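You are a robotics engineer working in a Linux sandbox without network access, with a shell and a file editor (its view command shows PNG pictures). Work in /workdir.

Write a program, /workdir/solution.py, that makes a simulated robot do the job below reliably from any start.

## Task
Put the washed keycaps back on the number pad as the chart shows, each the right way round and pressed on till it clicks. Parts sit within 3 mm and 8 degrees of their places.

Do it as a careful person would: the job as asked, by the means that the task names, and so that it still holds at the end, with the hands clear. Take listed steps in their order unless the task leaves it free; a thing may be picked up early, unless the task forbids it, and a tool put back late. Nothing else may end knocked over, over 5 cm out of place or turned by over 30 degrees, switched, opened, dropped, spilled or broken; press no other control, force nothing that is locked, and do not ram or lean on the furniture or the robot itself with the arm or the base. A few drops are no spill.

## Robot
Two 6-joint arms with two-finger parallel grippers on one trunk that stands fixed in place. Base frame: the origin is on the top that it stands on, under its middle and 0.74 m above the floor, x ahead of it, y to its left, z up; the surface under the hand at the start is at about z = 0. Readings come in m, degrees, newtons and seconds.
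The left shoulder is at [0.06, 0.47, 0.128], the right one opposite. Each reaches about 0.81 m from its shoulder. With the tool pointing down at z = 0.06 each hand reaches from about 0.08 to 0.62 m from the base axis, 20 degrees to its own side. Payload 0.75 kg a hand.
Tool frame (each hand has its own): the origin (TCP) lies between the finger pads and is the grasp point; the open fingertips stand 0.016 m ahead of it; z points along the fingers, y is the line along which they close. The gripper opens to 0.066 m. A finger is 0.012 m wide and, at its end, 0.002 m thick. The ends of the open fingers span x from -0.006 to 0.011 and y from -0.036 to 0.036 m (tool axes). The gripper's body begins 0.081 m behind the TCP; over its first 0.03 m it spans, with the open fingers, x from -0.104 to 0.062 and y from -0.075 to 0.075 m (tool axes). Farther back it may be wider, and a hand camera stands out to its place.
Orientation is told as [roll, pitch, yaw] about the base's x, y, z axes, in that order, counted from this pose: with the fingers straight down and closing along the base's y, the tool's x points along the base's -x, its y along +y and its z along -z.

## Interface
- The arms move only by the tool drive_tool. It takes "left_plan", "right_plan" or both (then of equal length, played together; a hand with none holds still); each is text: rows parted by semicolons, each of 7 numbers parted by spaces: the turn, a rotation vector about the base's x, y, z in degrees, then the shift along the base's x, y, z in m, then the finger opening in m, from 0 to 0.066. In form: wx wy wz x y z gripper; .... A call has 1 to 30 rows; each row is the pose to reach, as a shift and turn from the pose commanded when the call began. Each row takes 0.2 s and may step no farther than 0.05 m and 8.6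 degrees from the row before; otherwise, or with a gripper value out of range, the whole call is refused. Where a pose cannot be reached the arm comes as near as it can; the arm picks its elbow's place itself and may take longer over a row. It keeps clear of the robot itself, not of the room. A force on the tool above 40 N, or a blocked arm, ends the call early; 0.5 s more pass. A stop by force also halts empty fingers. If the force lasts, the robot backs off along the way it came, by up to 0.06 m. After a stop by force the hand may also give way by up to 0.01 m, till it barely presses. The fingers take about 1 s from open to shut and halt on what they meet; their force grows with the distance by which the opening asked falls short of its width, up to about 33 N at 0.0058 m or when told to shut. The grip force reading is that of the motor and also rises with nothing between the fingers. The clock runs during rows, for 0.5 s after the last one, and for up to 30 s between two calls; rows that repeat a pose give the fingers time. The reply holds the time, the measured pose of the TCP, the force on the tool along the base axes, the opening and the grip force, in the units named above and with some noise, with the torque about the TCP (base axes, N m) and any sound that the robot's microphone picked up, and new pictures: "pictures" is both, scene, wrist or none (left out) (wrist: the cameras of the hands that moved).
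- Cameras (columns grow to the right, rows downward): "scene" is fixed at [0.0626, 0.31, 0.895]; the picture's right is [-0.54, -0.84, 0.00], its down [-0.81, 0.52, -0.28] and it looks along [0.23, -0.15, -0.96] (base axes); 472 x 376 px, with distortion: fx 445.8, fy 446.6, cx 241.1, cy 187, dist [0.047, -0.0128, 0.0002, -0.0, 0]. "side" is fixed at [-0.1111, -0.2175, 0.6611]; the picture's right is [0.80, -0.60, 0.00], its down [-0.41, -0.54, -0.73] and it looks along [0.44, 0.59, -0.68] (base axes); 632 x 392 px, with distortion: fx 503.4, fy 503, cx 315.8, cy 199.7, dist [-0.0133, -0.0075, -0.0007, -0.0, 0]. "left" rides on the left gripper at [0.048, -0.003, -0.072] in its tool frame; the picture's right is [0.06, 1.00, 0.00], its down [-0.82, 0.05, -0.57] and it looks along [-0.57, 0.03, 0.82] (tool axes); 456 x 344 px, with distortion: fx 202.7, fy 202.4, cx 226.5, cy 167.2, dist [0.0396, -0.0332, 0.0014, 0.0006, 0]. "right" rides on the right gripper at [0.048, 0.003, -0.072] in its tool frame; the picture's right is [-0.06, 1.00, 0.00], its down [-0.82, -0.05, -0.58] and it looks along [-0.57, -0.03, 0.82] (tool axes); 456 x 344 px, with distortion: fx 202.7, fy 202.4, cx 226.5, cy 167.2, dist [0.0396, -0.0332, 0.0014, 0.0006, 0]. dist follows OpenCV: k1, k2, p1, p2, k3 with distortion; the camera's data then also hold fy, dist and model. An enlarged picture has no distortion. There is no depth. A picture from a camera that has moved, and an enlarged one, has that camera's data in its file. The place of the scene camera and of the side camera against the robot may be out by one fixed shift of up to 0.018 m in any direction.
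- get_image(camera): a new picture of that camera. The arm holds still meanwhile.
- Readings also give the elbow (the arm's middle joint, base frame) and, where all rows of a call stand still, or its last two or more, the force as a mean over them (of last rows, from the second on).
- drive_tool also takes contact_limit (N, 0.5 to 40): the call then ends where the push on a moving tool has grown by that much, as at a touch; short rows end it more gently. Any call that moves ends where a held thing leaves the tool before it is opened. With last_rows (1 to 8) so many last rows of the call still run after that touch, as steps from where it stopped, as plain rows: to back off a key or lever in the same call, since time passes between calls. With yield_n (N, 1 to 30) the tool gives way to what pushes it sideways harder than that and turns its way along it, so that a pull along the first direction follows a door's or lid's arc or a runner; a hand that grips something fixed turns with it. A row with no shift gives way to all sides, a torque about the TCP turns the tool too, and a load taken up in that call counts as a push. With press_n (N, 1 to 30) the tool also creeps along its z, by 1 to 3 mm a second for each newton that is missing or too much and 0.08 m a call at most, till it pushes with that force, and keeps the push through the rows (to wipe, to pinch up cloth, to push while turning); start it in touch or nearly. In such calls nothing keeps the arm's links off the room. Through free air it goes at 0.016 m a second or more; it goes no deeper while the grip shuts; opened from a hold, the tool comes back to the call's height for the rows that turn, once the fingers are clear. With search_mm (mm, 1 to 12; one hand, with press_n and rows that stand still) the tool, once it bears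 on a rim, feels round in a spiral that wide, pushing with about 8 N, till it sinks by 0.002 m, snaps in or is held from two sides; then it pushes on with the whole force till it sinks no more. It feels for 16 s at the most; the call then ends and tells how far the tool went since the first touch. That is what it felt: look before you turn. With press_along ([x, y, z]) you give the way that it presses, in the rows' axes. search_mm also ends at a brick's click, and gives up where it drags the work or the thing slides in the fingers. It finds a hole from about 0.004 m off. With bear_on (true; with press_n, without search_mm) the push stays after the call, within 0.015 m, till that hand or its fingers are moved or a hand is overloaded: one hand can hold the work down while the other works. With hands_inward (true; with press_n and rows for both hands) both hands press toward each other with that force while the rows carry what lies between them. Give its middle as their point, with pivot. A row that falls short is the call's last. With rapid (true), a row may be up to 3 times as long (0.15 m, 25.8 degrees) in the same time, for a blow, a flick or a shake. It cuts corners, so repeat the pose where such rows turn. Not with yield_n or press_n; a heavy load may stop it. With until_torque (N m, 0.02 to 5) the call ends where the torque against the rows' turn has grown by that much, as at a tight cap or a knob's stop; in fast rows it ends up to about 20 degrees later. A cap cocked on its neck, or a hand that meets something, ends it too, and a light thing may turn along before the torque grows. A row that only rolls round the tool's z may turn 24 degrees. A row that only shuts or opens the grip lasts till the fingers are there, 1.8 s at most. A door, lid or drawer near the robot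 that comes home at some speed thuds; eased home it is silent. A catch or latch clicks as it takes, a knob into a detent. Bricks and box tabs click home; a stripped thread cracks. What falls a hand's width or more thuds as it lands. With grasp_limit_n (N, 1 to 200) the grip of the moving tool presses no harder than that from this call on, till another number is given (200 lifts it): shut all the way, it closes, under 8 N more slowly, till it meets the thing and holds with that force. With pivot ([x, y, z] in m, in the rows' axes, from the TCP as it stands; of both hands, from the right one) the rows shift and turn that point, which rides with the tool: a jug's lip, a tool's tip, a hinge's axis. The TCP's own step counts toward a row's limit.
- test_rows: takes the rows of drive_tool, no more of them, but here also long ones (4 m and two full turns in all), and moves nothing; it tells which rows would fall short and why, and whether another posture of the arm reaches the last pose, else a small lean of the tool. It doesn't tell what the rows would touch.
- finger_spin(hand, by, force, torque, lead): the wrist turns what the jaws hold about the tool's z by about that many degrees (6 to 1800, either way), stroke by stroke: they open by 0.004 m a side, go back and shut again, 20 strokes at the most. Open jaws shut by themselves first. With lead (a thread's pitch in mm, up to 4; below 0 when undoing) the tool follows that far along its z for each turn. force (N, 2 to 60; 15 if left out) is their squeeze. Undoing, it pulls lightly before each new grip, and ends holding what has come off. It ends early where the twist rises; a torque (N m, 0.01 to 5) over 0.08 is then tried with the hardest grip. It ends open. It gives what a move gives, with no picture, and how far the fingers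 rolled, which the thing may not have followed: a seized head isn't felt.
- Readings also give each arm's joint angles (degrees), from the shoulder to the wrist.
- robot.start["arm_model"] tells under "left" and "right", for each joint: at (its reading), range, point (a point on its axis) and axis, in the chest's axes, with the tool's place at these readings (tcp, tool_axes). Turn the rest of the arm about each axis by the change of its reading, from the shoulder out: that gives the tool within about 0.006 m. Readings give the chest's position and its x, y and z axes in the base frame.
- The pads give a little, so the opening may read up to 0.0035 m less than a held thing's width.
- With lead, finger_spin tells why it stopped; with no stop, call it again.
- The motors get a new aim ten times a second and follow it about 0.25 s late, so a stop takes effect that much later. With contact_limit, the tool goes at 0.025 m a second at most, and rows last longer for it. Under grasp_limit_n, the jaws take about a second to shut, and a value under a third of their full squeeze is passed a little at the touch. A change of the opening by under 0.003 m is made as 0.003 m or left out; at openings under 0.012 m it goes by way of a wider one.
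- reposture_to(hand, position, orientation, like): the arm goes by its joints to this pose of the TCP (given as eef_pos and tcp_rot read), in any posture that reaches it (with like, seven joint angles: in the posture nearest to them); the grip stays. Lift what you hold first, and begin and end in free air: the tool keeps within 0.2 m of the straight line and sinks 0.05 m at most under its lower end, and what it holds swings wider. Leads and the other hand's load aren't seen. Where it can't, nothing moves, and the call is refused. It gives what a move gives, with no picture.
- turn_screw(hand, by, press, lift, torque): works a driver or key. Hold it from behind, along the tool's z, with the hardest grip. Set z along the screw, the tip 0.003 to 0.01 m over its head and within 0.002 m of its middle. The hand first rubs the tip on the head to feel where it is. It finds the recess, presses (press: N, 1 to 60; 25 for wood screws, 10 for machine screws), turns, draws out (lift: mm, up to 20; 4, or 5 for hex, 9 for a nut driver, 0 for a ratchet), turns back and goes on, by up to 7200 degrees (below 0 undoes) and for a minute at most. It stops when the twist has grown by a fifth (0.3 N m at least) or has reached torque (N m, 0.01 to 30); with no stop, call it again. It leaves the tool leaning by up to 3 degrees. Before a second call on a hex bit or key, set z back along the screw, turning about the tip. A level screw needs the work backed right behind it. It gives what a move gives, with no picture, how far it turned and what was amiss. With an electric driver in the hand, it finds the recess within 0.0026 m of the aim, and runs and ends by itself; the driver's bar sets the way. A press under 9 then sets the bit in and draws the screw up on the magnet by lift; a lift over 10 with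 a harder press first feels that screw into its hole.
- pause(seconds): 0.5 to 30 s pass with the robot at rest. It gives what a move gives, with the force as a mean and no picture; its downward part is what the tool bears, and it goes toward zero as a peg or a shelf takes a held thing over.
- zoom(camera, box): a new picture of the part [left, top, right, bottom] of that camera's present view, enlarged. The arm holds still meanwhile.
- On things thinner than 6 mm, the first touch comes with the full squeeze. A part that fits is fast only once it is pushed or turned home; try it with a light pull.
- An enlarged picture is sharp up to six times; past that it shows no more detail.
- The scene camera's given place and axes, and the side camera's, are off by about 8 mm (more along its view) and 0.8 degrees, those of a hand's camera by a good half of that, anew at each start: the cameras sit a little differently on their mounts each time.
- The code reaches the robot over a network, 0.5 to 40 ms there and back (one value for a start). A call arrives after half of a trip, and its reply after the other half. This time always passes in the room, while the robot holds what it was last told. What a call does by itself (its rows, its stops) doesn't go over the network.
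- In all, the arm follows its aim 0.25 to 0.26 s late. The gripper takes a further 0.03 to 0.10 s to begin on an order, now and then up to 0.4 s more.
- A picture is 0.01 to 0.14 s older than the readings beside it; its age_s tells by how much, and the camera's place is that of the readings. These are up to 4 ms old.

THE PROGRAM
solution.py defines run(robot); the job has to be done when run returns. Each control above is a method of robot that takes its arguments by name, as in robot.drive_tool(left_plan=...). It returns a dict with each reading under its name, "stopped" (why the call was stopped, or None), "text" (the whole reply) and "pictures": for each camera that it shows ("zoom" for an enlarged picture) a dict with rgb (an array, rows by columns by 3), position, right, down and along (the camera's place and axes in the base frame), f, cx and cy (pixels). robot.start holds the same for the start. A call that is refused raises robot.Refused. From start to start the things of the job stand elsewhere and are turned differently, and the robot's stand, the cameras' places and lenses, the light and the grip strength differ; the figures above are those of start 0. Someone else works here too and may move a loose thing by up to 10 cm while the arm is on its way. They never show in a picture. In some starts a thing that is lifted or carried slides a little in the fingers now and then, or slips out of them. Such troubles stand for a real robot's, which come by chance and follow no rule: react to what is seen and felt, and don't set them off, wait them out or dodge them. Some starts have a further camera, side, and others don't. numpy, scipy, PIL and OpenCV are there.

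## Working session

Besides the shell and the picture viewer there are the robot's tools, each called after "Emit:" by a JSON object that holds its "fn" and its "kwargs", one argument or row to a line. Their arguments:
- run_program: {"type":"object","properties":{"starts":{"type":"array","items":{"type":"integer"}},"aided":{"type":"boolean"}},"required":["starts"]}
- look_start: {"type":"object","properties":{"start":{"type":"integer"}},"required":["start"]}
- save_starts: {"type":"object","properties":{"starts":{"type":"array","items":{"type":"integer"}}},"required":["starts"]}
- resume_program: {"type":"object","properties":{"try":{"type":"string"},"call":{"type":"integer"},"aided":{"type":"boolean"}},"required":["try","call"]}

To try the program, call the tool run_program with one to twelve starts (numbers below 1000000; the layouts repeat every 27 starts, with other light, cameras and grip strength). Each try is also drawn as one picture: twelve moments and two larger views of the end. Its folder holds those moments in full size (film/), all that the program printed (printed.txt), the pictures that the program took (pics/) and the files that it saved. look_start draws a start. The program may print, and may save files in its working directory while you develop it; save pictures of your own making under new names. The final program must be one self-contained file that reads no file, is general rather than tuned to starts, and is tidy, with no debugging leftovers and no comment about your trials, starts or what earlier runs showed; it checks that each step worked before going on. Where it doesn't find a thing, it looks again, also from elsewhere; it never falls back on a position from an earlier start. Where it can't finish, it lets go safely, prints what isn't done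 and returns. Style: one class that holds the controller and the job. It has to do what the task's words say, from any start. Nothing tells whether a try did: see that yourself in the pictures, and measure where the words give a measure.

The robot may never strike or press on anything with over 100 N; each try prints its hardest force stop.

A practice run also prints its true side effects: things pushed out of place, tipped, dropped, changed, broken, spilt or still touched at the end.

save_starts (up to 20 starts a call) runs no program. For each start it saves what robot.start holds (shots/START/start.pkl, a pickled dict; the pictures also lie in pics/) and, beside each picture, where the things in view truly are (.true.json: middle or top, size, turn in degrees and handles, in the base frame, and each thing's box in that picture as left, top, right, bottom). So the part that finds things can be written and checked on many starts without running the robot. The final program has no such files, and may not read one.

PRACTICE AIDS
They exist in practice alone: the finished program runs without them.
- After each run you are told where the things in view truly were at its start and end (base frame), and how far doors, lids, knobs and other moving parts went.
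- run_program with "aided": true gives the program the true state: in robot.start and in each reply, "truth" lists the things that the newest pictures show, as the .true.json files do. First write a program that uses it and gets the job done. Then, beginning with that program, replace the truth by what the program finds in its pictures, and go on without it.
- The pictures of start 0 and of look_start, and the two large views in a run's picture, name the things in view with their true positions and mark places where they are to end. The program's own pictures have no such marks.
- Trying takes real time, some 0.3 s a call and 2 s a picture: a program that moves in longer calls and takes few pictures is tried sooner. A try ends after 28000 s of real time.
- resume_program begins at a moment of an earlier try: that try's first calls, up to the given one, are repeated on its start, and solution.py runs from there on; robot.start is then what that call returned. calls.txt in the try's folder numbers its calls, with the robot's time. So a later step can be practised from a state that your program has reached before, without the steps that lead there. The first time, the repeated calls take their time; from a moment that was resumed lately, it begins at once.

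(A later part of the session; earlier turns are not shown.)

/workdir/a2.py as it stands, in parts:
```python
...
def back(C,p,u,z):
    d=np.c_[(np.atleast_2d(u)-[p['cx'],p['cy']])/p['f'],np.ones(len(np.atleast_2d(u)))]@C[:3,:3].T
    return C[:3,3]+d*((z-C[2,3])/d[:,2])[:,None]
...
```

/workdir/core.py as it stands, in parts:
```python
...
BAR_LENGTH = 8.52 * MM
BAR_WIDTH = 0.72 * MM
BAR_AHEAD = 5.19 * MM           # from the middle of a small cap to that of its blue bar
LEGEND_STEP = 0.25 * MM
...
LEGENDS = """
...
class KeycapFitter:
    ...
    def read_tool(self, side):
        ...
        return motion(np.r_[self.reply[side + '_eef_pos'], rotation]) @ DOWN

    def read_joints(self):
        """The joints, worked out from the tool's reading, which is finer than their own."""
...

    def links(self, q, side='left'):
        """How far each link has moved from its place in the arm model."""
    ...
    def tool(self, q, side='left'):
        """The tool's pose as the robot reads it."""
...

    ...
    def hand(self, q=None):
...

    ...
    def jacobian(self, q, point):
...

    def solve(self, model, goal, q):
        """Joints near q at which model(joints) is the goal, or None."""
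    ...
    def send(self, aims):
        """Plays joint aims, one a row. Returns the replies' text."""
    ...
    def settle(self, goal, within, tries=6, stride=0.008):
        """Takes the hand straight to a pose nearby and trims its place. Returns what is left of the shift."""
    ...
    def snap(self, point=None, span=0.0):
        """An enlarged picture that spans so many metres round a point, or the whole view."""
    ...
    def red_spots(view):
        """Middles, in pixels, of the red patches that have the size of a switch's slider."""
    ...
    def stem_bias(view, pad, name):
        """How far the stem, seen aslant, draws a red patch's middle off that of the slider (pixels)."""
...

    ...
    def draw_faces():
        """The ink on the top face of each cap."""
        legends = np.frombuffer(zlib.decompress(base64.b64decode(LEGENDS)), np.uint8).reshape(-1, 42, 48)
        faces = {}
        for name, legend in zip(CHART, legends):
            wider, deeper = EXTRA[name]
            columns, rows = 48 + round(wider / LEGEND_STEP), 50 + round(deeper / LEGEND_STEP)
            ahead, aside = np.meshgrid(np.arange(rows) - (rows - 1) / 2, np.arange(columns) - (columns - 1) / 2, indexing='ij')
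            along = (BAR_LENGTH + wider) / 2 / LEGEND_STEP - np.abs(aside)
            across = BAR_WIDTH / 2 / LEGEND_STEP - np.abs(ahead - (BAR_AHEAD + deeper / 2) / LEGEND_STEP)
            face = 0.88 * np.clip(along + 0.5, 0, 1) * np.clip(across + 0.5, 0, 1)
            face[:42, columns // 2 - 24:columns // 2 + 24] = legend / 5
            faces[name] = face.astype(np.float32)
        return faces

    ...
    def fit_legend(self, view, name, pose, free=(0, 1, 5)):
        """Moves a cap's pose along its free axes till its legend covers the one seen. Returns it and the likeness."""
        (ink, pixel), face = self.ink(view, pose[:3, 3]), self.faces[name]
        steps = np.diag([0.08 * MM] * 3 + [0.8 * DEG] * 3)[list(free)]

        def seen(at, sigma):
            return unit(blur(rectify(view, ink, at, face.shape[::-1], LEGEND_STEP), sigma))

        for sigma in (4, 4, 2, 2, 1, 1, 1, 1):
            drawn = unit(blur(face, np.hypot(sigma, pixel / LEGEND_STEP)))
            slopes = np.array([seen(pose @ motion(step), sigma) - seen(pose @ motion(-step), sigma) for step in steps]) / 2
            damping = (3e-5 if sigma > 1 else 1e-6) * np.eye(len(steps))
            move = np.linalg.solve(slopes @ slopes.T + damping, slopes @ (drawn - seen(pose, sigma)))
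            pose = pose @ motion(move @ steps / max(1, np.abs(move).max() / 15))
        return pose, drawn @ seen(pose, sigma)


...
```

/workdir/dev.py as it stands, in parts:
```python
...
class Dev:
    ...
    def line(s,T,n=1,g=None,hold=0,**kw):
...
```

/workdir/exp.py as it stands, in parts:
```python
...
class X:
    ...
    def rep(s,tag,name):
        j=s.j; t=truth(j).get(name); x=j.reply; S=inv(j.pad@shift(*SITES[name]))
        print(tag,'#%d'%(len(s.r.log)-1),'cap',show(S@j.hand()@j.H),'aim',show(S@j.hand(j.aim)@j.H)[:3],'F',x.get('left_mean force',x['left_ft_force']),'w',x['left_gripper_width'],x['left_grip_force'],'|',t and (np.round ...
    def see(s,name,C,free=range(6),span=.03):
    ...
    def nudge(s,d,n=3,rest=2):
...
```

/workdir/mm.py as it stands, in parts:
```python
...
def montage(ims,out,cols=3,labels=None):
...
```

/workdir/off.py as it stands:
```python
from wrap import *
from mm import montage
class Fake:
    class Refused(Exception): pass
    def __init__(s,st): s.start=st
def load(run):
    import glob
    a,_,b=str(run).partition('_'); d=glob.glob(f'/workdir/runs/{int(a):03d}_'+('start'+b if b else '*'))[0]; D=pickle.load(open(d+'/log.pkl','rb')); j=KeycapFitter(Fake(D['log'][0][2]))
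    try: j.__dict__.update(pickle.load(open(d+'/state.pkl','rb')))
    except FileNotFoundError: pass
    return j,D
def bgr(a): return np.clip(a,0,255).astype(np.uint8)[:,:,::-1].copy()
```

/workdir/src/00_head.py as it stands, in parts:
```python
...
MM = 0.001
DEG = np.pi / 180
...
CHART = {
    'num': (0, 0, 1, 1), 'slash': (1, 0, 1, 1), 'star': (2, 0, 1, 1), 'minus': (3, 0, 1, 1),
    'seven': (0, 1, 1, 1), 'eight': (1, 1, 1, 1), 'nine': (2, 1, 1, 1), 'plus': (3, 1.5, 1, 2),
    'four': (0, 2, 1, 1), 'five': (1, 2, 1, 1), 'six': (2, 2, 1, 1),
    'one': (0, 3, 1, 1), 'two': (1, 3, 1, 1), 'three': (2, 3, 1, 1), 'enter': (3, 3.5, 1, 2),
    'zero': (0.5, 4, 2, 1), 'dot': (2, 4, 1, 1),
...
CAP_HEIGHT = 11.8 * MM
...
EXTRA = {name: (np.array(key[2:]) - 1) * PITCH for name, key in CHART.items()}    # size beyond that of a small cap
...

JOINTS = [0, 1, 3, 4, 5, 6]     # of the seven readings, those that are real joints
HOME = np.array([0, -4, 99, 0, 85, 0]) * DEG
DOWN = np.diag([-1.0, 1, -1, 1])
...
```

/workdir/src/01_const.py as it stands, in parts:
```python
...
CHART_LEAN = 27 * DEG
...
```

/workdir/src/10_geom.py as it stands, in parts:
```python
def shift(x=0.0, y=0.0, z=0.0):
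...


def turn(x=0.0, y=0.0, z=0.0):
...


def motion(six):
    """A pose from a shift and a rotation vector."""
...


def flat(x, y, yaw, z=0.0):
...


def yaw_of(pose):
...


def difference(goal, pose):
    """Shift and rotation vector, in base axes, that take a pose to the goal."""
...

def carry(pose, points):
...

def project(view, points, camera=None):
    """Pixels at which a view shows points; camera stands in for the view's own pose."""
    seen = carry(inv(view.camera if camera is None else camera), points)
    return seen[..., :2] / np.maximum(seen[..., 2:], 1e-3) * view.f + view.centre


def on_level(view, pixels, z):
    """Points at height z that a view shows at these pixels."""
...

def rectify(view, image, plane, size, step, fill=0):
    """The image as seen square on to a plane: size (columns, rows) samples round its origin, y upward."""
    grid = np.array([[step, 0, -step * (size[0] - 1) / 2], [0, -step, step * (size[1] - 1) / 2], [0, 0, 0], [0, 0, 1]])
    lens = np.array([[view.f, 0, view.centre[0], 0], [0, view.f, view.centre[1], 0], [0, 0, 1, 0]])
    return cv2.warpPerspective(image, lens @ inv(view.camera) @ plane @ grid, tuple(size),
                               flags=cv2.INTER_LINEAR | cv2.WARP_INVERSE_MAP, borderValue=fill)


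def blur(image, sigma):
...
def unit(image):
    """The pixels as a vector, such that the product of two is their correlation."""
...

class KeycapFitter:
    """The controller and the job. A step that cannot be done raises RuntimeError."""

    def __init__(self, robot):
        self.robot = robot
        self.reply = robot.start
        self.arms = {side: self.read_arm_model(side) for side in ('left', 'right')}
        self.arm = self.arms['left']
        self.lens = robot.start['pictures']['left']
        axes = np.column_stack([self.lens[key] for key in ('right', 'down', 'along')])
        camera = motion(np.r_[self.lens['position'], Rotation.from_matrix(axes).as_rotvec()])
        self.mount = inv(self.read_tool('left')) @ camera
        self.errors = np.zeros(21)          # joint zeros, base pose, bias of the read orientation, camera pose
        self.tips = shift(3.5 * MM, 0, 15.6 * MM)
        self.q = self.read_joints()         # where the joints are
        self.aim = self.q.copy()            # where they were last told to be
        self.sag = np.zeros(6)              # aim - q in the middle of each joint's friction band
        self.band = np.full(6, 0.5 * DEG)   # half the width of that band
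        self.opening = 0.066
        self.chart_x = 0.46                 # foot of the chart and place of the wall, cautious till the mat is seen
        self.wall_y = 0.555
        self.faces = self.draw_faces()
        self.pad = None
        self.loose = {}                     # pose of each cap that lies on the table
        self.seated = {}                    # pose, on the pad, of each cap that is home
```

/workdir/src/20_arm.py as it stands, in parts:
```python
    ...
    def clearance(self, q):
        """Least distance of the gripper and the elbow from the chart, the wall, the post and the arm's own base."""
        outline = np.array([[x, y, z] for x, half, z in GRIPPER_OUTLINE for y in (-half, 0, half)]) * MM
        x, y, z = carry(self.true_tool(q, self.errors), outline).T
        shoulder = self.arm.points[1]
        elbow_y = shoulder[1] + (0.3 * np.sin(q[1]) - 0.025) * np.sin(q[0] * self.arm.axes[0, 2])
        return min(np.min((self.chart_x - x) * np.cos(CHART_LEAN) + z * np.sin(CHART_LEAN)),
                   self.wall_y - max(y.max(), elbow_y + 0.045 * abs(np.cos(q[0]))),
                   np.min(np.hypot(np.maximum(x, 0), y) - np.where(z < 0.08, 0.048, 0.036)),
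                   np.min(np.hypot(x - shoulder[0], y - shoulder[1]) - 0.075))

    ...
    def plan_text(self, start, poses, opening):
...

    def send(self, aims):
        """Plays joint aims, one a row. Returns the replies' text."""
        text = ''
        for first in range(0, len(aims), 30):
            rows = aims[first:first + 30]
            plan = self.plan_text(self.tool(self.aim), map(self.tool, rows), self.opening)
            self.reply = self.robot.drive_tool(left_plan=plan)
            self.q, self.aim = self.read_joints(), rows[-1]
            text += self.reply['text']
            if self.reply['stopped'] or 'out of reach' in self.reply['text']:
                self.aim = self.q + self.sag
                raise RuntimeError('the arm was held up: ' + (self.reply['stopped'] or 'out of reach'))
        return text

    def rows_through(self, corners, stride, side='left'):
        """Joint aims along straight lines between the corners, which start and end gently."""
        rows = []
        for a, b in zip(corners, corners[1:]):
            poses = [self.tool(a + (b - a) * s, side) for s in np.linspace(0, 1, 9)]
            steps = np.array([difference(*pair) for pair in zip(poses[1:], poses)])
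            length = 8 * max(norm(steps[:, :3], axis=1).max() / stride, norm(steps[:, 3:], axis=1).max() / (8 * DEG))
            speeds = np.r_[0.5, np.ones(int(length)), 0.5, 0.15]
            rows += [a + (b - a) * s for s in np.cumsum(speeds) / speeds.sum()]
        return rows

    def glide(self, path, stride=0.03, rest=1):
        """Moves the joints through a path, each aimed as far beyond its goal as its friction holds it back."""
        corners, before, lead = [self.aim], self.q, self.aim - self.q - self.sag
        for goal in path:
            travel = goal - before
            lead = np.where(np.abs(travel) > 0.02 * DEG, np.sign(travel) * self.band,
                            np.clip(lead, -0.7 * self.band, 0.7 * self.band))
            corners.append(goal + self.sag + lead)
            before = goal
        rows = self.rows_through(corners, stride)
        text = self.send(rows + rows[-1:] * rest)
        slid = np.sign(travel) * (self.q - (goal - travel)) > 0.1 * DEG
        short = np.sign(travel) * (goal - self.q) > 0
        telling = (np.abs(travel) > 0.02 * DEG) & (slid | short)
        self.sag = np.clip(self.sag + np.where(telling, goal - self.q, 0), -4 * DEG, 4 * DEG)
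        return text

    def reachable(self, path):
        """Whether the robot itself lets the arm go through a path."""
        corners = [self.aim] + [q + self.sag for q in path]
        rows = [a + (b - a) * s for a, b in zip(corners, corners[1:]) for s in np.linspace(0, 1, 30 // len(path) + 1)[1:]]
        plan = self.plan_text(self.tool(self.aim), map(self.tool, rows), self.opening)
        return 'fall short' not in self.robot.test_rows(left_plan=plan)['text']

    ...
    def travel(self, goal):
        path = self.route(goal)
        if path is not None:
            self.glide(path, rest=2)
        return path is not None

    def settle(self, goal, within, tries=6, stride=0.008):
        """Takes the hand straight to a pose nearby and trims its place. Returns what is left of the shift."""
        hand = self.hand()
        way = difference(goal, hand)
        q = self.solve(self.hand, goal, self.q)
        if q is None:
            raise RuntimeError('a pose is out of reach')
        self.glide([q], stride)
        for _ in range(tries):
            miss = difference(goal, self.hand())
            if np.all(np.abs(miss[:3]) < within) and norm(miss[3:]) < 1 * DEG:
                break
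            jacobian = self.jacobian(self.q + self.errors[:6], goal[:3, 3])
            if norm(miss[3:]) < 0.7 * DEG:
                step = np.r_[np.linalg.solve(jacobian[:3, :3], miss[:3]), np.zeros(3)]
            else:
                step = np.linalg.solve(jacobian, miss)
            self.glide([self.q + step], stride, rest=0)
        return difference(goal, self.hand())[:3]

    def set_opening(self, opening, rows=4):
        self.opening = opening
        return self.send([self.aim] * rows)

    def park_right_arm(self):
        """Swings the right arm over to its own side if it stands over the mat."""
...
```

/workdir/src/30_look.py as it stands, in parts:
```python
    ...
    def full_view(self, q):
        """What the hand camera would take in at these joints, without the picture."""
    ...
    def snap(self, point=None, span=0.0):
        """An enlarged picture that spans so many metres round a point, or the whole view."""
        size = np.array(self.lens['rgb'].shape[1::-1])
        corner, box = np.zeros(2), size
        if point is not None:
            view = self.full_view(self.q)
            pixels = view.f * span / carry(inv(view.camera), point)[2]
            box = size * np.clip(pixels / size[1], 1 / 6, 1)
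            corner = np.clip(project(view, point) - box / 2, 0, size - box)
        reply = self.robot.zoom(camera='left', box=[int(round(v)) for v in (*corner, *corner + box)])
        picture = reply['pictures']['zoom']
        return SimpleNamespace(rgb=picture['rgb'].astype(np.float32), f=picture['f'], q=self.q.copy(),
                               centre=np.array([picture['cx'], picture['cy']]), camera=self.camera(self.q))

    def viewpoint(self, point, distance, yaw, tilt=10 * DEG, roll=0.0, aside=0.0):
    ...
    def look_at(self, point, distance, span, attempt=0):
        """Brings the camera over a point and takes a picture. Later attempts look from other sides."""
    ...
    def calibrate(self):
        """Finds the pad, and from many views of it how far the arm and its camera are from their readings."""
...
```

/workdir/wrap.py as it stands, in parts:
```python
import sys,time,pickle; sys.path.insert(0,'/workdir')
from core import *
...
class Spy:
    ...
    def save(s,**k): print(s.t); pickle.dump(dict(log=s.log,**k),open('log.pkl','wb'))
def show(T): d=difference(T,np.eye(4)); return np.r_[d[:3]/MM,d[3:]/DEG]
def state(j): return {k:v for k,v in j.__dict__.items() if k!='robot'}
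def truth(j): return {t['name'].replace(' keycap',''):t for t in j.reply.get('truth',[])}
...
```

```bash
cd /workdir && cat >> exp.py <<'EOF'
    def repad(s):
        j=s.j; v=j.snap(carry(j.pad,[0,0,SLIDER_Z]),.09); px=j.red_spots(v); A=[];B=[]
        for n in CHART:
            p=project(v,carry(j.pad,SITES[n]+[0,0,SLIDER_Z])); k=norm(px-p,axis=1).argmin()
            w=on_level(v,px[k]-j.stem_bias(v,j.pad,n),SLIDER_Z)[0]
            if norm(w[:2]-carry(j.pad,SITES[n])[:2])<4*MM: A.append(SITES[n]); B.append(w[:2])
        f=least_squares(lambda p:((carry(flat(*p),A)[:,:2]-B)/MM).ravel(),[*j.pad[:2,3],yaw_of(j.pad)],loss='soft_l1',f_scale=.15,x_scale=[.001,.001,.02])
        j.pad=flat(*f.x); print('   pad',show(j.pad)[[0,1,5]],len(A),np.median(np.abs(f.fun)).round(2)); return v
EOF
cat > solution.py <<'EOF'
import sys; sys.path.insert(0,'/workdir')
from exp import *
def run(robot):
    x=X(robot,'/workdir/runs/011_start1/state.pkl'); j=x.j; n='five'; rng=np.random.default_rng(0)
    def foot(): return carry(inv(j.pad@shift(*SITES[n]))@j.hand()@j.H,[0,0,-CAP_HEIGHT])/MM
    try:
        S=j.pad@shift(*SITES[n])
        j.settle(S@shift(z=.041)@inv(j.H),np.array([.5,.5,2])*MM,0); x.repad()
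        for k in range(22):
            e=foot(); a=k*2.4; want=np.array([np.cos(a),np.sin(a)])*(.6+k*.06)
            if k: e=pre
            d=j.pad[:2,:2]@(want-e[:2])
            a0=j.aim; h=j.hand(a0); dz=(27.6-e[2])+(4.5 if k else 0)
            up=j.solve(j.hand,shift(*d*MM,.03)@h,a0); dn=j.solve(j.hand,shift(*d*MM,dz*MM)@h,a0)
            j.send([a0+(up-a0)*s for s in(.3,.7,1,1)]+[up+(dn-up)*s for s in(.25,.5,.7,.85,.95,1,1)]); pre=foot()
            x.repad(); pre=foot()
            x.nudge([0,0,-4.5],2,2); print(k,'want',want,'pre',pre,'post',foot(),j.reply['left_mean force'])
    finally: x.r.save(V=x.V)
EOF
```

```text
(no output)
```

Emit:
{"fn": "resume_program", "kwargs": {
  "try": "011_start1",
  "call": 68
}}

```text
start 1: the program ran to its end; ended at 166 s after 68 calls; force stops 0; side effects: wj key five is still touched; picture: runs/014_start1/film.png
truly, at the start (base frame, m): number pad middle [0.305, 0.25, 0.011], turned -90.0 degrees; num keycap middle [0.106, 0.35, 0.006], turned 83.0 degrees; slash keycap middle [0.316, 0.352, 0.006], turned -143.0 degrees; star keycap middle [0.267, 0.133, 0.006], turned -124.0 degrees; minus keycap middle [0.169, 0.231, 0.006], turned -86.0 degrees; seven keycap middle [0.184, 0.171, 0.006], turned 46.0 degrees; eight keycap middle [0.199, 0.27, 0.006], turned -110.0 degrees; nine keycap middle [0.144, 0.278, 0.006], turned -114.0 degrees; plus keycap middle [0.449, 0.233, 0.006], turned 57.0 degrees; four keycap middle [0.243, 0.422, 0.006], turned 80.0 degrees; five keycap middle [0.369, 0.083, 0.006], turned 143.0 degrees; six keycap middle [0.321, 0.141, 0.006], turned 97.0 degrees; one keycap middle [0.268, 0.355, 0.006], turned -62.0 degrees; two keycap middle [0.096, 0.138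, 0.006], turned -164.0 degrees; three keycap middle [0.284, 0.177, 0.006], turned 12.0 degrees; enter keycap middle [0.409, 0.33, 0.006], turned -161.0 degrees
truly, at the end (base frame, m): number pad middle [0.289, 0.266, 0.011], turned -90.0 degrees; num keycap middle [0.106, 0.35, 0.006], turned 83.0 degrees; slash keycap middle [0.316, 0.352, 0.006], turned -143.0 degrees; star keycap middle [0.267, 0.133, 0.006], turned -124.0 degrees; minus keycap middle [0.169, 0.231, 0.006], turned -86.0 degrees; seven keycap middle [0.184, 0.171, 0.006], turned 46.0 degrees; eight keycap middle [0.199, 0.27, 0.006], turned -110.0 degrees; nine keycap middle [0.144, 0.278, 0.006], turned -114.0 degrees; plus keycap middle [0.449, 0.233, 0.006], turned 57.0 degrees; four keycap middle [0.243, 0.422, 0.006], turned 80.0 degrees; five keycap middle [0.285, 0.272, 0.032], turned -90.0 degrees; six keycap middle [0.321, 0.141, 0.006], turned 97.0 degrees; one keycap middle [0.268, 0.355, 0.006], turned -62.0 degrees; two keycap middle [0.096, 0.138, 0.006], turned -164.0 degrees; three keycap middle [0.284, 0.177, 0.006], turned 12.0 degrees; enter keycap middle [0.409, 0.33, 0.006], turned -161.0 degrees
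73, 2.5, 17.48]
   pad [296.86 251.61 -89.73] 8 0.04
3 want [0.47 0.62] pre [ 0.22  0.08 28.28] post [ 0.34  0.32 24.01] [-1.38, 0.89, 5.97]
   pad [295.47 252.79 -89.65] 8 0.06
4 want [-0.83 -0.15] pre [ 0.12  0.66 26.88] post [ 0.17  0.53 24.22] [-2.1, 1.8, 9.76]
   pad [294.49 254.09 -89.74] 8 0.04
5 want [ 0.76 -0.48] pre [ 2.5   1.75 28.18] post [ 2.36  1.73 26.66] [-1.97, 1.81, 15.55]
   pad [294.55 254.15 -89.65] 8 0.07
6 want [-0.25  0.93] pre [-0.81 -0.22 27.98] post [-0.47 -0.23 24.07] [0.03, -0.19, 4.75]
   pad [293.41 255.6  -89.72] 8 0.05
7 want [-0.47 -0.91] pre [ 0.85  0.75 27.3 ] post [ 0.85  0.65 24.1 ] [-0.59, 1.21, 9.48]
   pad [292.24 256.34 -89.79] 8 0.04
8 want [1.01 0.37] pre [ 1.89  1.72 26.8 ] post [ 2.02  1.67 26.66] [-3.48, 3.3, 18.56]
   pad [292.44 256.32 -89.74] 8 0.04
9 want [-1.05  0.43] pre [-0.5  0.5 27.4] post [-0.33 -0.09 24.3 ] [-0.87, -0.3, 5.04]
   pad [290.8  258.1  -89.89] 8 0.07
10 want [ 0.51 -1.09] pre [ 1.11 -0.53 27.59] post [ 0.88  0.06 24.61] [-0.83, 1.78, 6.94]
   pad [289.9  258.2  -89.56] 8 0.03
11 want [0.38 1.2 ] pre [ 0.91  2.44 28.29] post [ 1.17  2.62 26.78] [-2.76, 2.95, 16.24]
   pad [289.98 258.21 -89.57] 8 0.06
12 want [-1.14 -0.66] pre [-1.7  -0.62 27.79] post [-0.76 -0.04 24.18] [-0.62, 0.16, 5.26]
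   pad [288.7  259.93 -89.67] 8 0.06
13 want [ 1.35 -0.3 ] pre [ 3.26  1.8  27.19] post [ 3.38  1.64 26.85] [-3.41, 3.38, 18.32]
   pad [288.78 259.83 -89.62] 8 0.06
14 want [-0.83  1.18] pre [ 0.26 -0.39 27.89] post [ 0.04 -0.25 24.17] [0.2, 0.15, 4.14]
   pad [286.87 261.79 -89.63] 8 0.05
15 want [-0.19 -1.49] pre [ 0.83  0.75 27.17] post [ 1.02  0.66 24.57] [-2.79, 1.93, 12.0]
   pad [286.8  261.84 -89.7 ] 8 0.04
16 want [1.19 1.01] pre [ 1.38  1.4  28.07] post [ 1.91  1.94 26.83] [-2.5, 2.03, 14.71]
   pad [286.59 261.81 -89.66] 8 0.05
17 want [-1.62  0.07] pre [-0.94  0.01 27.67] post [-0.69  0.29 24.26] [-0.08, -0.21, 4.36]
   pad [284.82 263.86 -89.86] 8 0.06
18 want [ 1.19 -1.18] pre [ 3.24  0.57 27.68] post [ 3.28  0.8  26.64] [-2.81, 1.81, 15.86]
   pad [285.06 263.68 -89.75] 8 0.04
19 want [-0.08  1.74] pre [-0.6   1.92 27.19] post [-0.49  2.2  26.63] [-3.61, 2.75, 18.49]
   pad [285.03 263.65 -89.76] 9 0.08
20 want [-1.15 -1.38] pre [-0.42 -1.16 28.18] post [-0.24 -0.79 24.21] [1.33, -0.42, 4.19]
   pad [283.01 265.79 -89.69] 8 0.04
21 want [1.84 0.25] pre [ 2.91  2.01 26.86] post [ 3.05  2.14 26.72] [-4.0, 3.0, 18.87]
{'drive_tool': [45, 124.04256939888], 'zoom': [23, 23.55322003364563]}
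```

```bash
cd /workdir && cut -c1-190 runs/014_start1/printed.txt | head -3
```

```text
   pad [298.81 249.81 -89.81] 8 0.05
   pad [298.83 249.89 -89.82] 8 0.03
0 want [0.6 0. ] pre [ 0.82  0.45 28.  ] post [ 1.32  0.85 24.11] [-0.24, -0.03, 5.15]
```

```bash
cd /workdir && cat > lag.py <<'EOF'
from off import *
j,D=load('7'); L=D['log']; j.reply=L[0][2]; T=j.read_tool('left'); T0=T.copy(); q=j.read_joints(); rec=[]
for n,k,x in L[1:]:
    if n!='drive_tool' or 'left_plan' not in k: continue
    rows=np.array([[float(v) for v in r.split()] for r in k['left_plan'].split(';')])
    def ap(r):
        P=T.copy(); P[:3,:3]=turn(*r[:3]*DEG)[:3,:3]@T[:3,:3]; P[:3,3]+=r[3:6]; return P
    u=[r for r in rows if np.any(r!=rows[-1])]; prev=ap(u[-1]) if u else T
    T=ap(rows[-1]); j.reply=x; q1=j.read_joints(); rec.append((T,prev,q,q1,x)); q=q1
def aims(p):
    A=[]
    for T,prev,q0,q1,x in rec:
        P=T.copy(); P[:3,:3]=T[:3,:3]@T0[:3,:3].T@turn(*p[3:])[:3,:3]@T0[:3,:3]; P[:3,3]+=p[:3]
        t=j.tool(q1); A.append(np.linalg.solve(j.jacobian(q1,t[:3,3]),difference(P,t)))
    return np.array(A)/DEG
Q=np.array([r[3] for r in rec]); dQ=np.array([r[3]-r[2] for r in rec])/DEG
last=np.array([j.solve(j.tool,r[0],r[3])-j.solve(j.tool,r[1],r[3]) for r in rec])/DEG
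def grav(q):
    Lk=j.links(q); P=[carry(Lk[i],j.arm.points[i]) for i in range(6)]; tc=carry(j.tool(q),[0,0,-.11])
    g=j.jacobian(q,tc)[2]*1.0+j.jacobian(q,P[4])[2]*np.array([1,1,1,0,0,0])*.5+j.jacobian(q,P[2])[2]*np.array([1,1,0,0,0,0])*.7
    return g
G=np.array([grav(q) for q in Q])
def fit(p,pr=False):
    A=aims(p); out=[]
    for k in range(6):
        m=(np.abs(dQ[:,k])>1.5)&(np.sign(last[:,k])==np.sign(dQ[:,k])); s=np.sign(dQ[m,k]); g=G[m,k]
        F=np.c_[np.ones(m.sum()),g,s,s*abs(g),last[m,k]]; c=np.linalg.lstsq(F,A[m,k],rcond=1e-3)[0]; r=A[m,k]-F@c; out.append(r)
        if pr: print(k,m.sum(),c,'rms',r.std().round(3),'g',g.min().round(2),g.max().round(2))
    return np.concatenate(out+[p[:3]*10,p[3:]*3])
fit(np.zeros(6),1)
f=least_squares(fit,np.zeros(6)); print(f.x[:3]/MM,f.x[3:]/DEG); fit(f.x,1)
A=aims(f.x)
pickle.dump((A,Q,dQ,G,last),open('lag.pkl','wb'))
ims=[]
for k in range(6):
    im=np.full((400,600,3),255,np.uint8); cv2.line(im,(0,200),(600,200),(0,0,0)); cv2.line(im,(300,0),(300,400),(0,0,0))
    for v in(-1,-.5,.5,1): cv2.line(im,(0,int(200-v*130)),(600,int(200-v*130)),(200,200,200))
    for a,d,g in zip(A[:,k],dQ[:,k],Q[:,k]):
        t=(g-Q[:,k].min())/np.ptp(Q[:,k]); cv2.circle(im,(int(300+np.arcsinh(d*2)*50),int(200-a*130)),3,(int(255*(1-t)),0,int(255*t)),-1)
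    ims.append(im)
montage(ims,'pics/v.png',3)
EOF
python3 lag.py
```

```text
0 63 [ 0.01  0.   -0.09  0.    0.51] rms 0.356 g -0.0 -0.0
1 77 [ 0.43  1.48  0.17  0.9  -0.18] rms 0.256 g -1.04 -0.18
2 78 [-0.57 -0.86  1.05 -1.79  0.24] rms 0.359 g -0.47 -0.36
3 31 [-0.2  31.24  0.16  7.14 -0.65] rms 0.377 g -0.03 0.04
4 71 [-0.29 17.07  0.16 -7.83  0.06] rms 0.435 g -0.03 0.04
5 71 [ 0.02 -0.    0.16  0.   -0.12] rms 0.62 g -0.0 0.0
[ 0.49 -0.09  3.22] [-0.23 -0.63 -1.18]
0 63 [-0.07  0.    0.03  0.    0.21] rms 0.126 g -0.0 -0.0
1 77 [ 0.01  1.36  0.09  0.96 -0.07] rms 0.132 g -1.04 -0.18
2 78 [ 0.32  1.82 -0.37  1.65  0.18] rms 0.194 g -0.47 -0.36
3 31 [-0.03  8.94  0.13 -1.11  0.04] rms 0.121 g -0.03 0.04
4 71 [-0.01 -2.44  0.12  5.87  0.19] rms 0.197 g -0.03 0.04
5 71 [-1.24 -0.    0.08  0.    0.1 ] rms 0.165 g -0.0 0.0
```

View /workdir/pics/v.png

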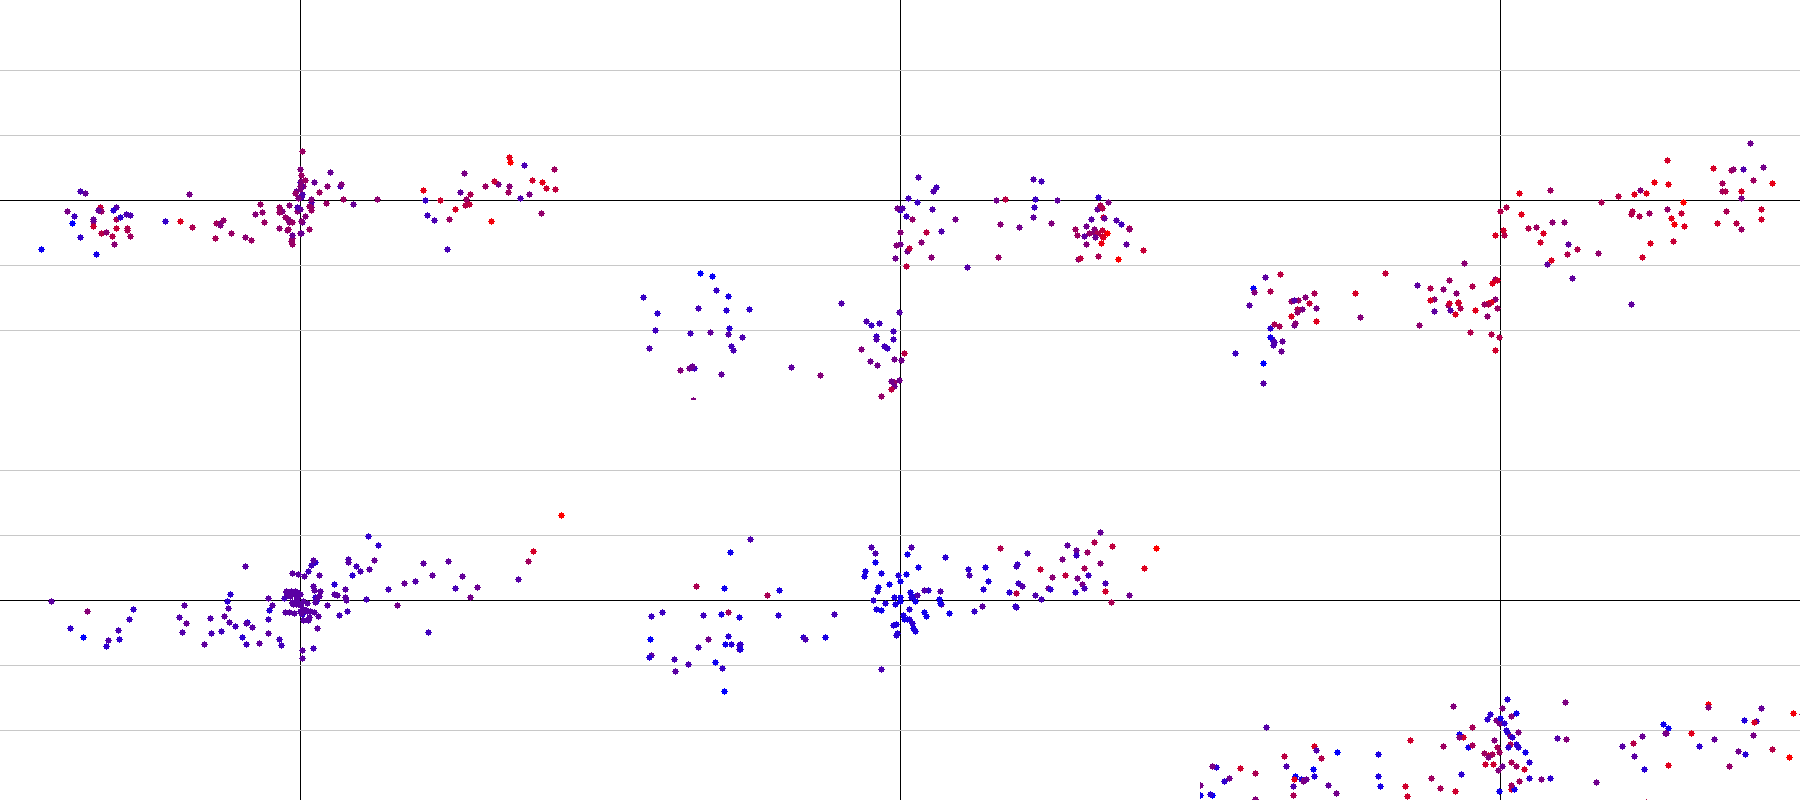

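```bash
cd /workdir && cat > stiff.py <<'EOF'
from off import *
import glob
def go(d,st=None):
    D=pickle.load(open(d+'/log.pkl','rb')); L=D['log']
    if st: j=KeycapFitter.__new__(KeycapFitter); j.__dict__.update(pickle.load(open(st,'rb'))); T=j.tool(j.aim)
    else: j=KeycapFitter(Fake(L[0][2])); T=j.tool(j.aim)
    E=[];TQ=[]
    for n,k,x in L[1:]:
        if n!='drive_tool' or 'left_plan' not in k or x['stopped']: continue
        r=np.array([float(v) for v in k['left_plan'].split(';')[-1].split()])
        T=T.copy(); T[:3,:3]=turn(*r[:3]*DEG)[:3,:3]@T[:3,:3]; T[:3,3]+=r[3:6]
        j.reply=x; q=j.read_joints(); a=j.solve(j.tool,T,q)
        W=np.r_[x.get('left_mean force',x['left_ft_force']),x['left_ft_torque']]
        E.append(a-q); TQ.append(-j.jacobian(q,j.tool(q)[:3,3]).T@W)
    E=np.array(E);TQ=np.array(TQ)
    print(d,[ (np.polyfit(E[:,k],TQ[:,k],1)[0].round(0),np.corrcoef(E[:,k],TQ[:,k])[0,1].round(2)) for k in range(6)])
for r in('012','013','014'): go(f'runs/{r}_start1','runs/011_start1/state.pkl')
for s in(1,2,3): go(f'runs/008_start{s}')
EOF
python3 stiff.py | sed 's/np.float64//g'
```

```text
runs/012_start1 [((52.0), (0.5)), ((203.0), (0.88)), ((178.0), (0.82)), ((16.0), (0.13)), ((95.0), (0.82)), ((-5.0), (-0.41))]
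runs/013_start1 [((20.0), (0.26)), ((236.0), (0.9)), ((118.0), (0.54)), ((12.0), (0.19)), ((116.0), (0.87)), ((6.0), (0.32))]
runs/014_start1 [((-2.0), (-0.02)), ((385.0), (0.86)), ((247.0), (0.75)), ((2.0), (0.02)), ((81.0), (0.91)), ((2.0), (0.12))]
runs/008_start1 [((6.0), (0.07)), ((19.0), (0.39)), ((78.0), (0.54)), ((4.0), (0.05)), ((16.0), (0.23)), ((1.0), (0.1))]
runs/008_start2 [((6.0), (0.1)), ((33.0), (0.57)), ((67.0), (0.61)), ((-15.0), (-0.19)), ((22.0), (0.35)), ((1.0), (0.17))]
runs/008_start3 [((11.0), (0.13)), ((15.0), (0.32)), ((85.0), (0.74)), ((-5.0), (-0.1)), ((19.0), (0.21)), ((0.0), (0.04))]
```

```bash
cd /workdir && python3 - <<'EOF'
import re
s=open('src/20_arm.py').read()
a=s.index('    def send(self, aims):'); b=s.index('    def rows_through')
s=s[:a]+'''    def send(self, aims):
        """Plays joint aims, one a row."""
        for first in range(0, len(aims), 30):
            rows = aims[first:first + 30]
            plan = self.plan_text(self.tool(self.aim), map(self.tool, rows), self.opening)
            self.reply = self.robot.drive_tool(left_plan=plan)
            self.q, self.aim = self.read_joints(), rows[-1]
            self.clicked |= any(sound in self.reply.get('heard', '') for sound in ('snap', 'click'))
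            if self.reply['stopped'] or 'out of reach' in self.reply['text']:
                self.aim = self.q.copy()
                raise RuntimeError(self.reply['stopped'] or 'a pose was out of reach')

'''+s[b:]
a=s.index('    def glide(self'); b=s.index('    def reachable')
s=s[:a]+'''    def glide(self, path, stride=0.03):
        """Moves the joints through a path, each aimed as far beyond its goal as its friction holds it back."""
        corners, before, lead = [], self.q, self.aim - self.q - self.sag
        for goal in path:
            moving = np.abs(goal - before) > 0.3 * DEG
            lead = np.where(moving, np.sign(goal - before) * self.band, np.clip(lead, -self.band, self.band))
            corners = (corners or [before + self.sag + lead]) + [goal + self.sag + lead]
            before = goal
        rows = self.rows_through(corners, stride)
        self.send(rows + rows[-1:])
        self.sag = np.clip(self.sag + goal - self.q, -3 * DEG, 3 * DEG)

    def move_to(self, hand, stride=0.015):
        """Takes the hand straight to a pose nearby."""
        q = self.solve(self.hand, hand, self.q)
        if q is None:
            raise RuntimeError('a pose is out of reach')
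        self.glide([q], stride)

    def nudge(self, change, rows=2):
        """Shifts the joints' aims a little and lets the arm come to rest."""
        self.send([self.aim + change * share for share in np.r_[np.arange(1, rows + 1) / rows, 1]])

    def lower(self, goal, gap, gain=0.6):
        """One step of a descent, to a gap above the goal. The joints stick and jump, so only part of a miss is made up."""
        hand = self.hand()
        miss = difference(shift(z=gap) @ goal, hand) * [gain, gain, 1, gain, gain, gain]
        self.nudge(np.linalg.solve(self.jacobian(self.q + self.errors[:6], hand[:3, 3] - self.errors[6:9]), miss),
                   2 + int(norm(miss[:3]) / (5 * MM)))
        return self.hand()[:3, 3] - goal[:3, 3]

'''+s[b:]
a=s.index('    def settle(self'); b=s.index('    def set_opening')
s=s[:a]+s[b:]
s=s.replace("self.glide(path, rest=2)","self.glide(path)").replace("        return self.send([self.aim] * rows)","        self.send([self.aim] * rows)").replace("def set_opening(self, opening, rows=4)","def set_opening(self, opening, rows=2)")
open('src/20_arm.py','w').write(s)

s=open('src/10_geom.py').read()
s=s[:s.index("        self.seated = {}")]+'''        self.seated = set()
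        self.held = None                    # pose, in the hand, of the cap that it holds
        self.clicked = False
'''
s=s.replace('''

def rectify(''','''

def relative(view, frame):
    """The view with its camera's pose told in another frame."""
    return SimpleNamespace(**{**vars(view), 'camera': inv(frame) @ view.camera})


def rectify(''').replace('''

def project(''','''

def box_distance(points, top, half):
    """Least distance of points from a block, given by its top face's pose and half sizes."""
    beyond = carry(inv(top), points)
    beyond[:, :2] = np.abs(beyond[:, :2]) - half
    return np.min(norm(np.maximum(beyond, 0), axis=1) + np.minimum(beyond.max(1), 0))


def project(''')
open('src/10_geom.py','w').write(s)
s=open('src/00_head.py').read()
s=s.replace("SITES =","""RIM_Z = 38.3 * MM           # top of a cap that stands on its stem beside the socket
SEAT_Z = 34.4 * MM          # top of a cap that is home
SITES =""",1)
open('src/00_head.py','w').write(s)
s=open('src/01_const.py').read()
s=s.replace("CHART_LEAN","""GRIP_DEPTH = 4.2 * MM           # of the fingertips under a cap's top: shallow enough to fit between its neighbours
STIFFNESS = np.array([400, 400, 400, 100, 100, 100])    # of the joints, roughly (N m / rad)
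CHART_LEAN""",1)
open('src/01_const.py','w').write(s)
EOF
cat > src/40_caps.py <<'EOF'

    # ------------------------------------------------------------------ reading caps

    @staticmethod
    def draw_faces():
        """The ink on the top face of each cap."""
        legends = np.frombuffer(zlib.decompress(base64.b64decode(LEGENDS)), np.uint8).reshape(-1, 42, 48)
        faces = {}
        for name, legend in zip(CHART, legends):
            wider, deeper = EXTRA[name]
            columns, rows = 48 + round(wider / LEGEND_STEP), 50 + round(deeper / LEGEND_STEP)
            aside, ahead = np.meshgrid(np.arange(columns) - (columns - 1) / 2, np.arange(rows) - (rows - 1) / 2)
            along = (BAR_LENGTH + wider) / 2 / LEGEND_STEP - np.abs(aside)
            across = BAR_WIDTH / 2 / LEGEND_STEP - np.abs(ahead - (BAR_AHEAD + deeper / 2) / LEGEND_STEP)
            face = 0.88 * np.clip(along + 0.5, 0, 1) * np.clip(across + 0.5, 0, 1)
            face[:42, columns // 2 - 24:columns // 2 + 24] = legend / 5
            faces[name] = face.astype(np.float32)
        return faces

    @staticmethod
    def develop(view):
        """Adds to a view its ink: how much darker than their surroundings its thin strokes are."""
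        red = blur(view.rgb[..., 0], max(0.1 * MM / view.pixel, 0.5)) + 1
        reach = int(2.6 * MM / view.pixel) | 1
        view.ink = 1 - red / cv2.morphologyEx(red, cv2.MORPH_CLOSE, np.ones((reach, reach), np.uint8))
        return view

    @staticmethod
    def blue_bars(view, plane):
        """Pose and length of each thin blue stroke, taken to lie in a plane."""
        blueness = blur(np.log((view.rgb[..., 2] + 8) / (view.rgb[..., 0] + 8)), max(0.2 * MM / view.pixel, 0.7))
        disc = cv2.getStructuringElement(cv2.MORPH_ELLIPSE, (int(2.8 * MM / view.pixel) | 1,) * 2)
        ridge = cv2.morphologyEx(blueness, cv2.MORPH_TOPHAT, disc)
        mask = (ridge > 0.1) & (ridge > 0.5 * cv2.dilate(ridge, disc)) & (view.ink > 0.08)
        _, labels, stats, _ = cv2.connectedComponentsWithStats(mask.astype(np.uint8))
        bars, aslant = [], relative(view, plane)
        for label in 1 + np.flatnonzero(norm(stats[1:, 2:4], axis=1) * view.pixel > 3.5 * MM):
            points = on_level(aslant, np.argwhere(labels == label)[:, ::-1], 0)[:, :2]
            spread, axes = np.linalg.eigh(np.cov(points.T, bias=True))
            width, length = np.sqrt(12 * np.abs(spread))
            if 5 * MM < length < 40 * MM and width < 2.5 * MM:
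                bars.append((plane @ flat(*points.mean(0), np.arctan2(axes[1, 1], axes[0, 1])), length))
        return bars

    def faces_compared(self, view, name, pose, sigma):
        """A cap's face as seen at a pose and as it should look, equally blurred."""
        face = self.faces[name]
        return (blur(rectify(view, view.ink, pose, face.shape[::-1], LEGEND_STEP), sigma),
                blur(face, np.hypot(sigma, view.pixel / LEGEND_STEP)))

    def likeness(self, view, name, pose, sigma=1):
        """Correlation of the face seen with the cap's own. The legend counts by itself too, as all caps have a bar."""
        seen, drawn = self.faces_compared(view, name, pose, sigma)
        return (unit(seen) @ unit(drawn) + unit(seen[2:-10, 2:-2]) @ unit(drawn[2:-10, 2:-2])) / 2

    def fit_legend(self, view, name, pose, free):
        """Moves a cap's pose along its free axes till its legend covers the one seen."""
        steps = np.diag([0.08 * MM] * 3 + [0.8 * DEG] * 3)[list(free)]

        def seen(at, sigma):
            return unit(blur(rectify(view, view.ink, at, self.faces[name].shape[::-1], LEGEND_STEP), sigma))

        for sigma in np.repeat([4, 2, 1], len(free) // 2 + 1):
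            here, drawn = map(unit, self.faces_compared(view, name, pose, sigma))
            slopes = np.array([seen(pose @ motion(step), sigma) - seen(pose @ motion(-step), sigma) for step in steps]) / 2
            damping = (3e-5 if sigma > 1 else 1e-6) * np.eye(len(steps))
            move = np.linalg.solve(slopes @ slopes.T + damping, slopes @ (drawn - here))
            pose = pose @ motion(move @ steps / max(1, np.abs(move).max() / 15))
        return pose

    def read_caps(self, view, plane, names=CHART, free=LEVEL):
        """The poses of those of the named caps whose tops a view shows in or near a plane."""
        readings = []
        for bar, length in self.blue_bars(view, plane):
            guesses = [(name, bar @ turn(z=way) @ shift(y=BAR_AHEAD + EXTRA[name][1] / 2))
                       for name in names for way in (0, np.pi) if (length > 17 * MM) == (EXTRA[name][0] > 0)]
            ranked = sorted(((self.likeness(view, *guess, 2.5), *guess) for guess in guesses), key=lambda g: -g[0])
            fits = [(name, self.fit_legend(view, name, pose, free))
                    for score, name, pose in ranked[:3] if score > max(0.3, ranked[0][0] - 0.15)]
            if fits:
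                readings.append(max(((self.likeness(view, *fit), *fit) for fit in fits), key=lambda r: r[0]))
        view.readings = readings
        return {name: pose for score, name, pose in sorted(readings, key=lambda r: r[0]) if score > 0.8}

    # ------------------------------------------------------------------ finding things

    def note_caps(self, view):
        """Records the caps that a view shows upright on the table."""
        caps = {name: pose for name, pose in self.read_caps(view, shift(z=CAP_HEIGHT)).items()
                if name not in self.seated and box_distance(pose[None, :3, 3], self.pad @ PAD_TOP, PAD_HALF) > 0}
        self.loose.update(caps)
        for pose in caps.values():
            self.chart_x = max(self.chart_x, pose[0, 3] + 0.012 if pose[1, 3] > 0.1 else 0)
            self.wall_y = max(self.wall_y, pose[1, 3] + 0.05)
        return caps

    def in_sight(self, point):
        """Whether the camera has a good view of a point from where it is."""
        view = self.full_view(self.q)
        ray = point - view.camera[:3, 3]
        column, row = (project(view, point) - view.centre) / view.f
        margin = 0.06 / norm(ray)
        return (abs(column) < 1.1 - margin and -0.8 + margin < row < -0.2 - margin
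                and norm(ray) < 0.45 and ray[2] < -0.75 * norm(ray))

    def survey(self, names, near, attempt=0):
        """Looks over the bench tile by tile, outward from a place, till the named caps are found."""
        tiles = [np.array([x, y, CAP_HEIGHT]) for x in np.arange(0.05, 0.56, 0.1) for y in np.arange(-0.13, 0.58, 0.1)]
        tiles = [tile for tile in tiles if norm(tile[:2] - self.arm.points[1, :2]) > 0.05]
        tiles.sort(key=lambda tile: norm(tile[:2] - near[:2]))
        while tiles and not set(names) <= set(self.loose):
            index = next((i for i, tile in enumerate(tiles[:12 * len(names)]) if self.in_sight(tile)), None)
            tile = tiles.pop(index or 0)
            view = self.look_at(tile, 0.34, 0.15, attempt) if index is None else self.snap(tile, 0.15)
            if view:
                self.note_caps(view)
EOF
python3 - <<'EOF'
s=open('/workdir/src/30_look.py').read()
s=s.replace("""        corner, box = np.zeros(2), size
        if point is not None:
            view = self.full_view(self.q)
            pixels = view.f * span / carry(inv(view.camera), point)[2]
            box = size * np.clip(pixels / size[1], 1 / 6, 1)
""","""        view = self.full_view(self.q)
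        corner, box, depth = np.zeros(2), size, view.camera[2, 3]
        if point is not None:
            depth = carry(inv(view.camera), point)[2]
            box = size * np.clip(view.f * span / depth / size[1], 1 / 6, 1)
""").replace("""        return SimpleNamespace(rgb=picture['rgb'].astype(np.float32), f=picture['f'], q=self.q.copy(),
                               centre=np.array([picture['cx'], picture['cy']]), camera=self.camera(self.q))
""","""        return self.develop(SimpleNamespace(
            rgb=picture['rgb'].astype(np.float32), f=picture['f'], centre=np.array([picture['cx'], picture['cy']]),
            camera=view.camera, q=self.q.copy(), pixel=depth / picture['f']))
""")
open('/workdir/src/30_look.py','w').write(s)
s=open('/workdir/src/00_head.py').read()
s=s.replace("\nJOINTS =","LEVEL, ANY_WAY = (0, 1, 5), range(6)      # the axes along and about which a cap is free\n\nJOINTS =")
open('/workdir/src/00_head.py','w').write(s)
s=open('/workdir/src/10_geom.py').read()
s=s.replace("\n\nclass KeycapFitter","\n\nPAD_TOP, PAD_HALF = shift(y=6 * MM, z=16 * MM), np.array([47, 62]) * MM\n\n\nclass KeycapFitter")
open('/workdir/src/10_geom.py','w').write(s)
EOF
sh build.sh
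cat > solution.py <<'EOF'
import sys; sys.path.insert(0,'/workdir')
from wrap import *
def run(robot):
    r=Spy(robot); j=KeycapFitter(r); TR=truth(j); V=[]
    try:
        j.park_right_arm(); j.calibrate(); e=j.errors
        print('band',j.band/DEG,'sag',j.sag/DEG,'res',round(j.residue/MM,2),len(j.sightings),'off',e[:6]/DEG,show(motion(e[6:12])),e[12:15]/DEG,show(motion(e[15:])),'pad',show(j.pad@PAD_TOP),len(r.log)-1,j.reply['time'])
        del j.sightings,j.wide_views
        nc=j.note_caps
        def note(v): V.append(v); return nc(v)
        j.note_caps=note
        j.survey(CHART,j.pad[:3,3]); del j.note_caps
        print(len(V),j.reply['time'],'missing',set(CHART)-set(j.loose),j.chart_x,j.wall_y)
        print([(n,*np.round(np.r_[(P[:2,3]-TR[n]['centre'][:2])/MM,yaw_of(P)/DEG-TR[n]['yaw']],1).tolist()) for n,P in j.loose.items() if n in TR])
        j.look_at(j.pad[:3,3]+[-.15,-.1,0],.2,.1)
        for o in(.02,.06): j.set_opening(o); V.append(j.snap(j.hand()[:3,3],o)); V[-1].width=j.reply['left_gripper_width']
        pickle.dump(state(j),open('state.pkl','wb')); print('state at',len(r.log)-1)
    finally: r.save(V=V)
EOF
```

```text
(no output)
```

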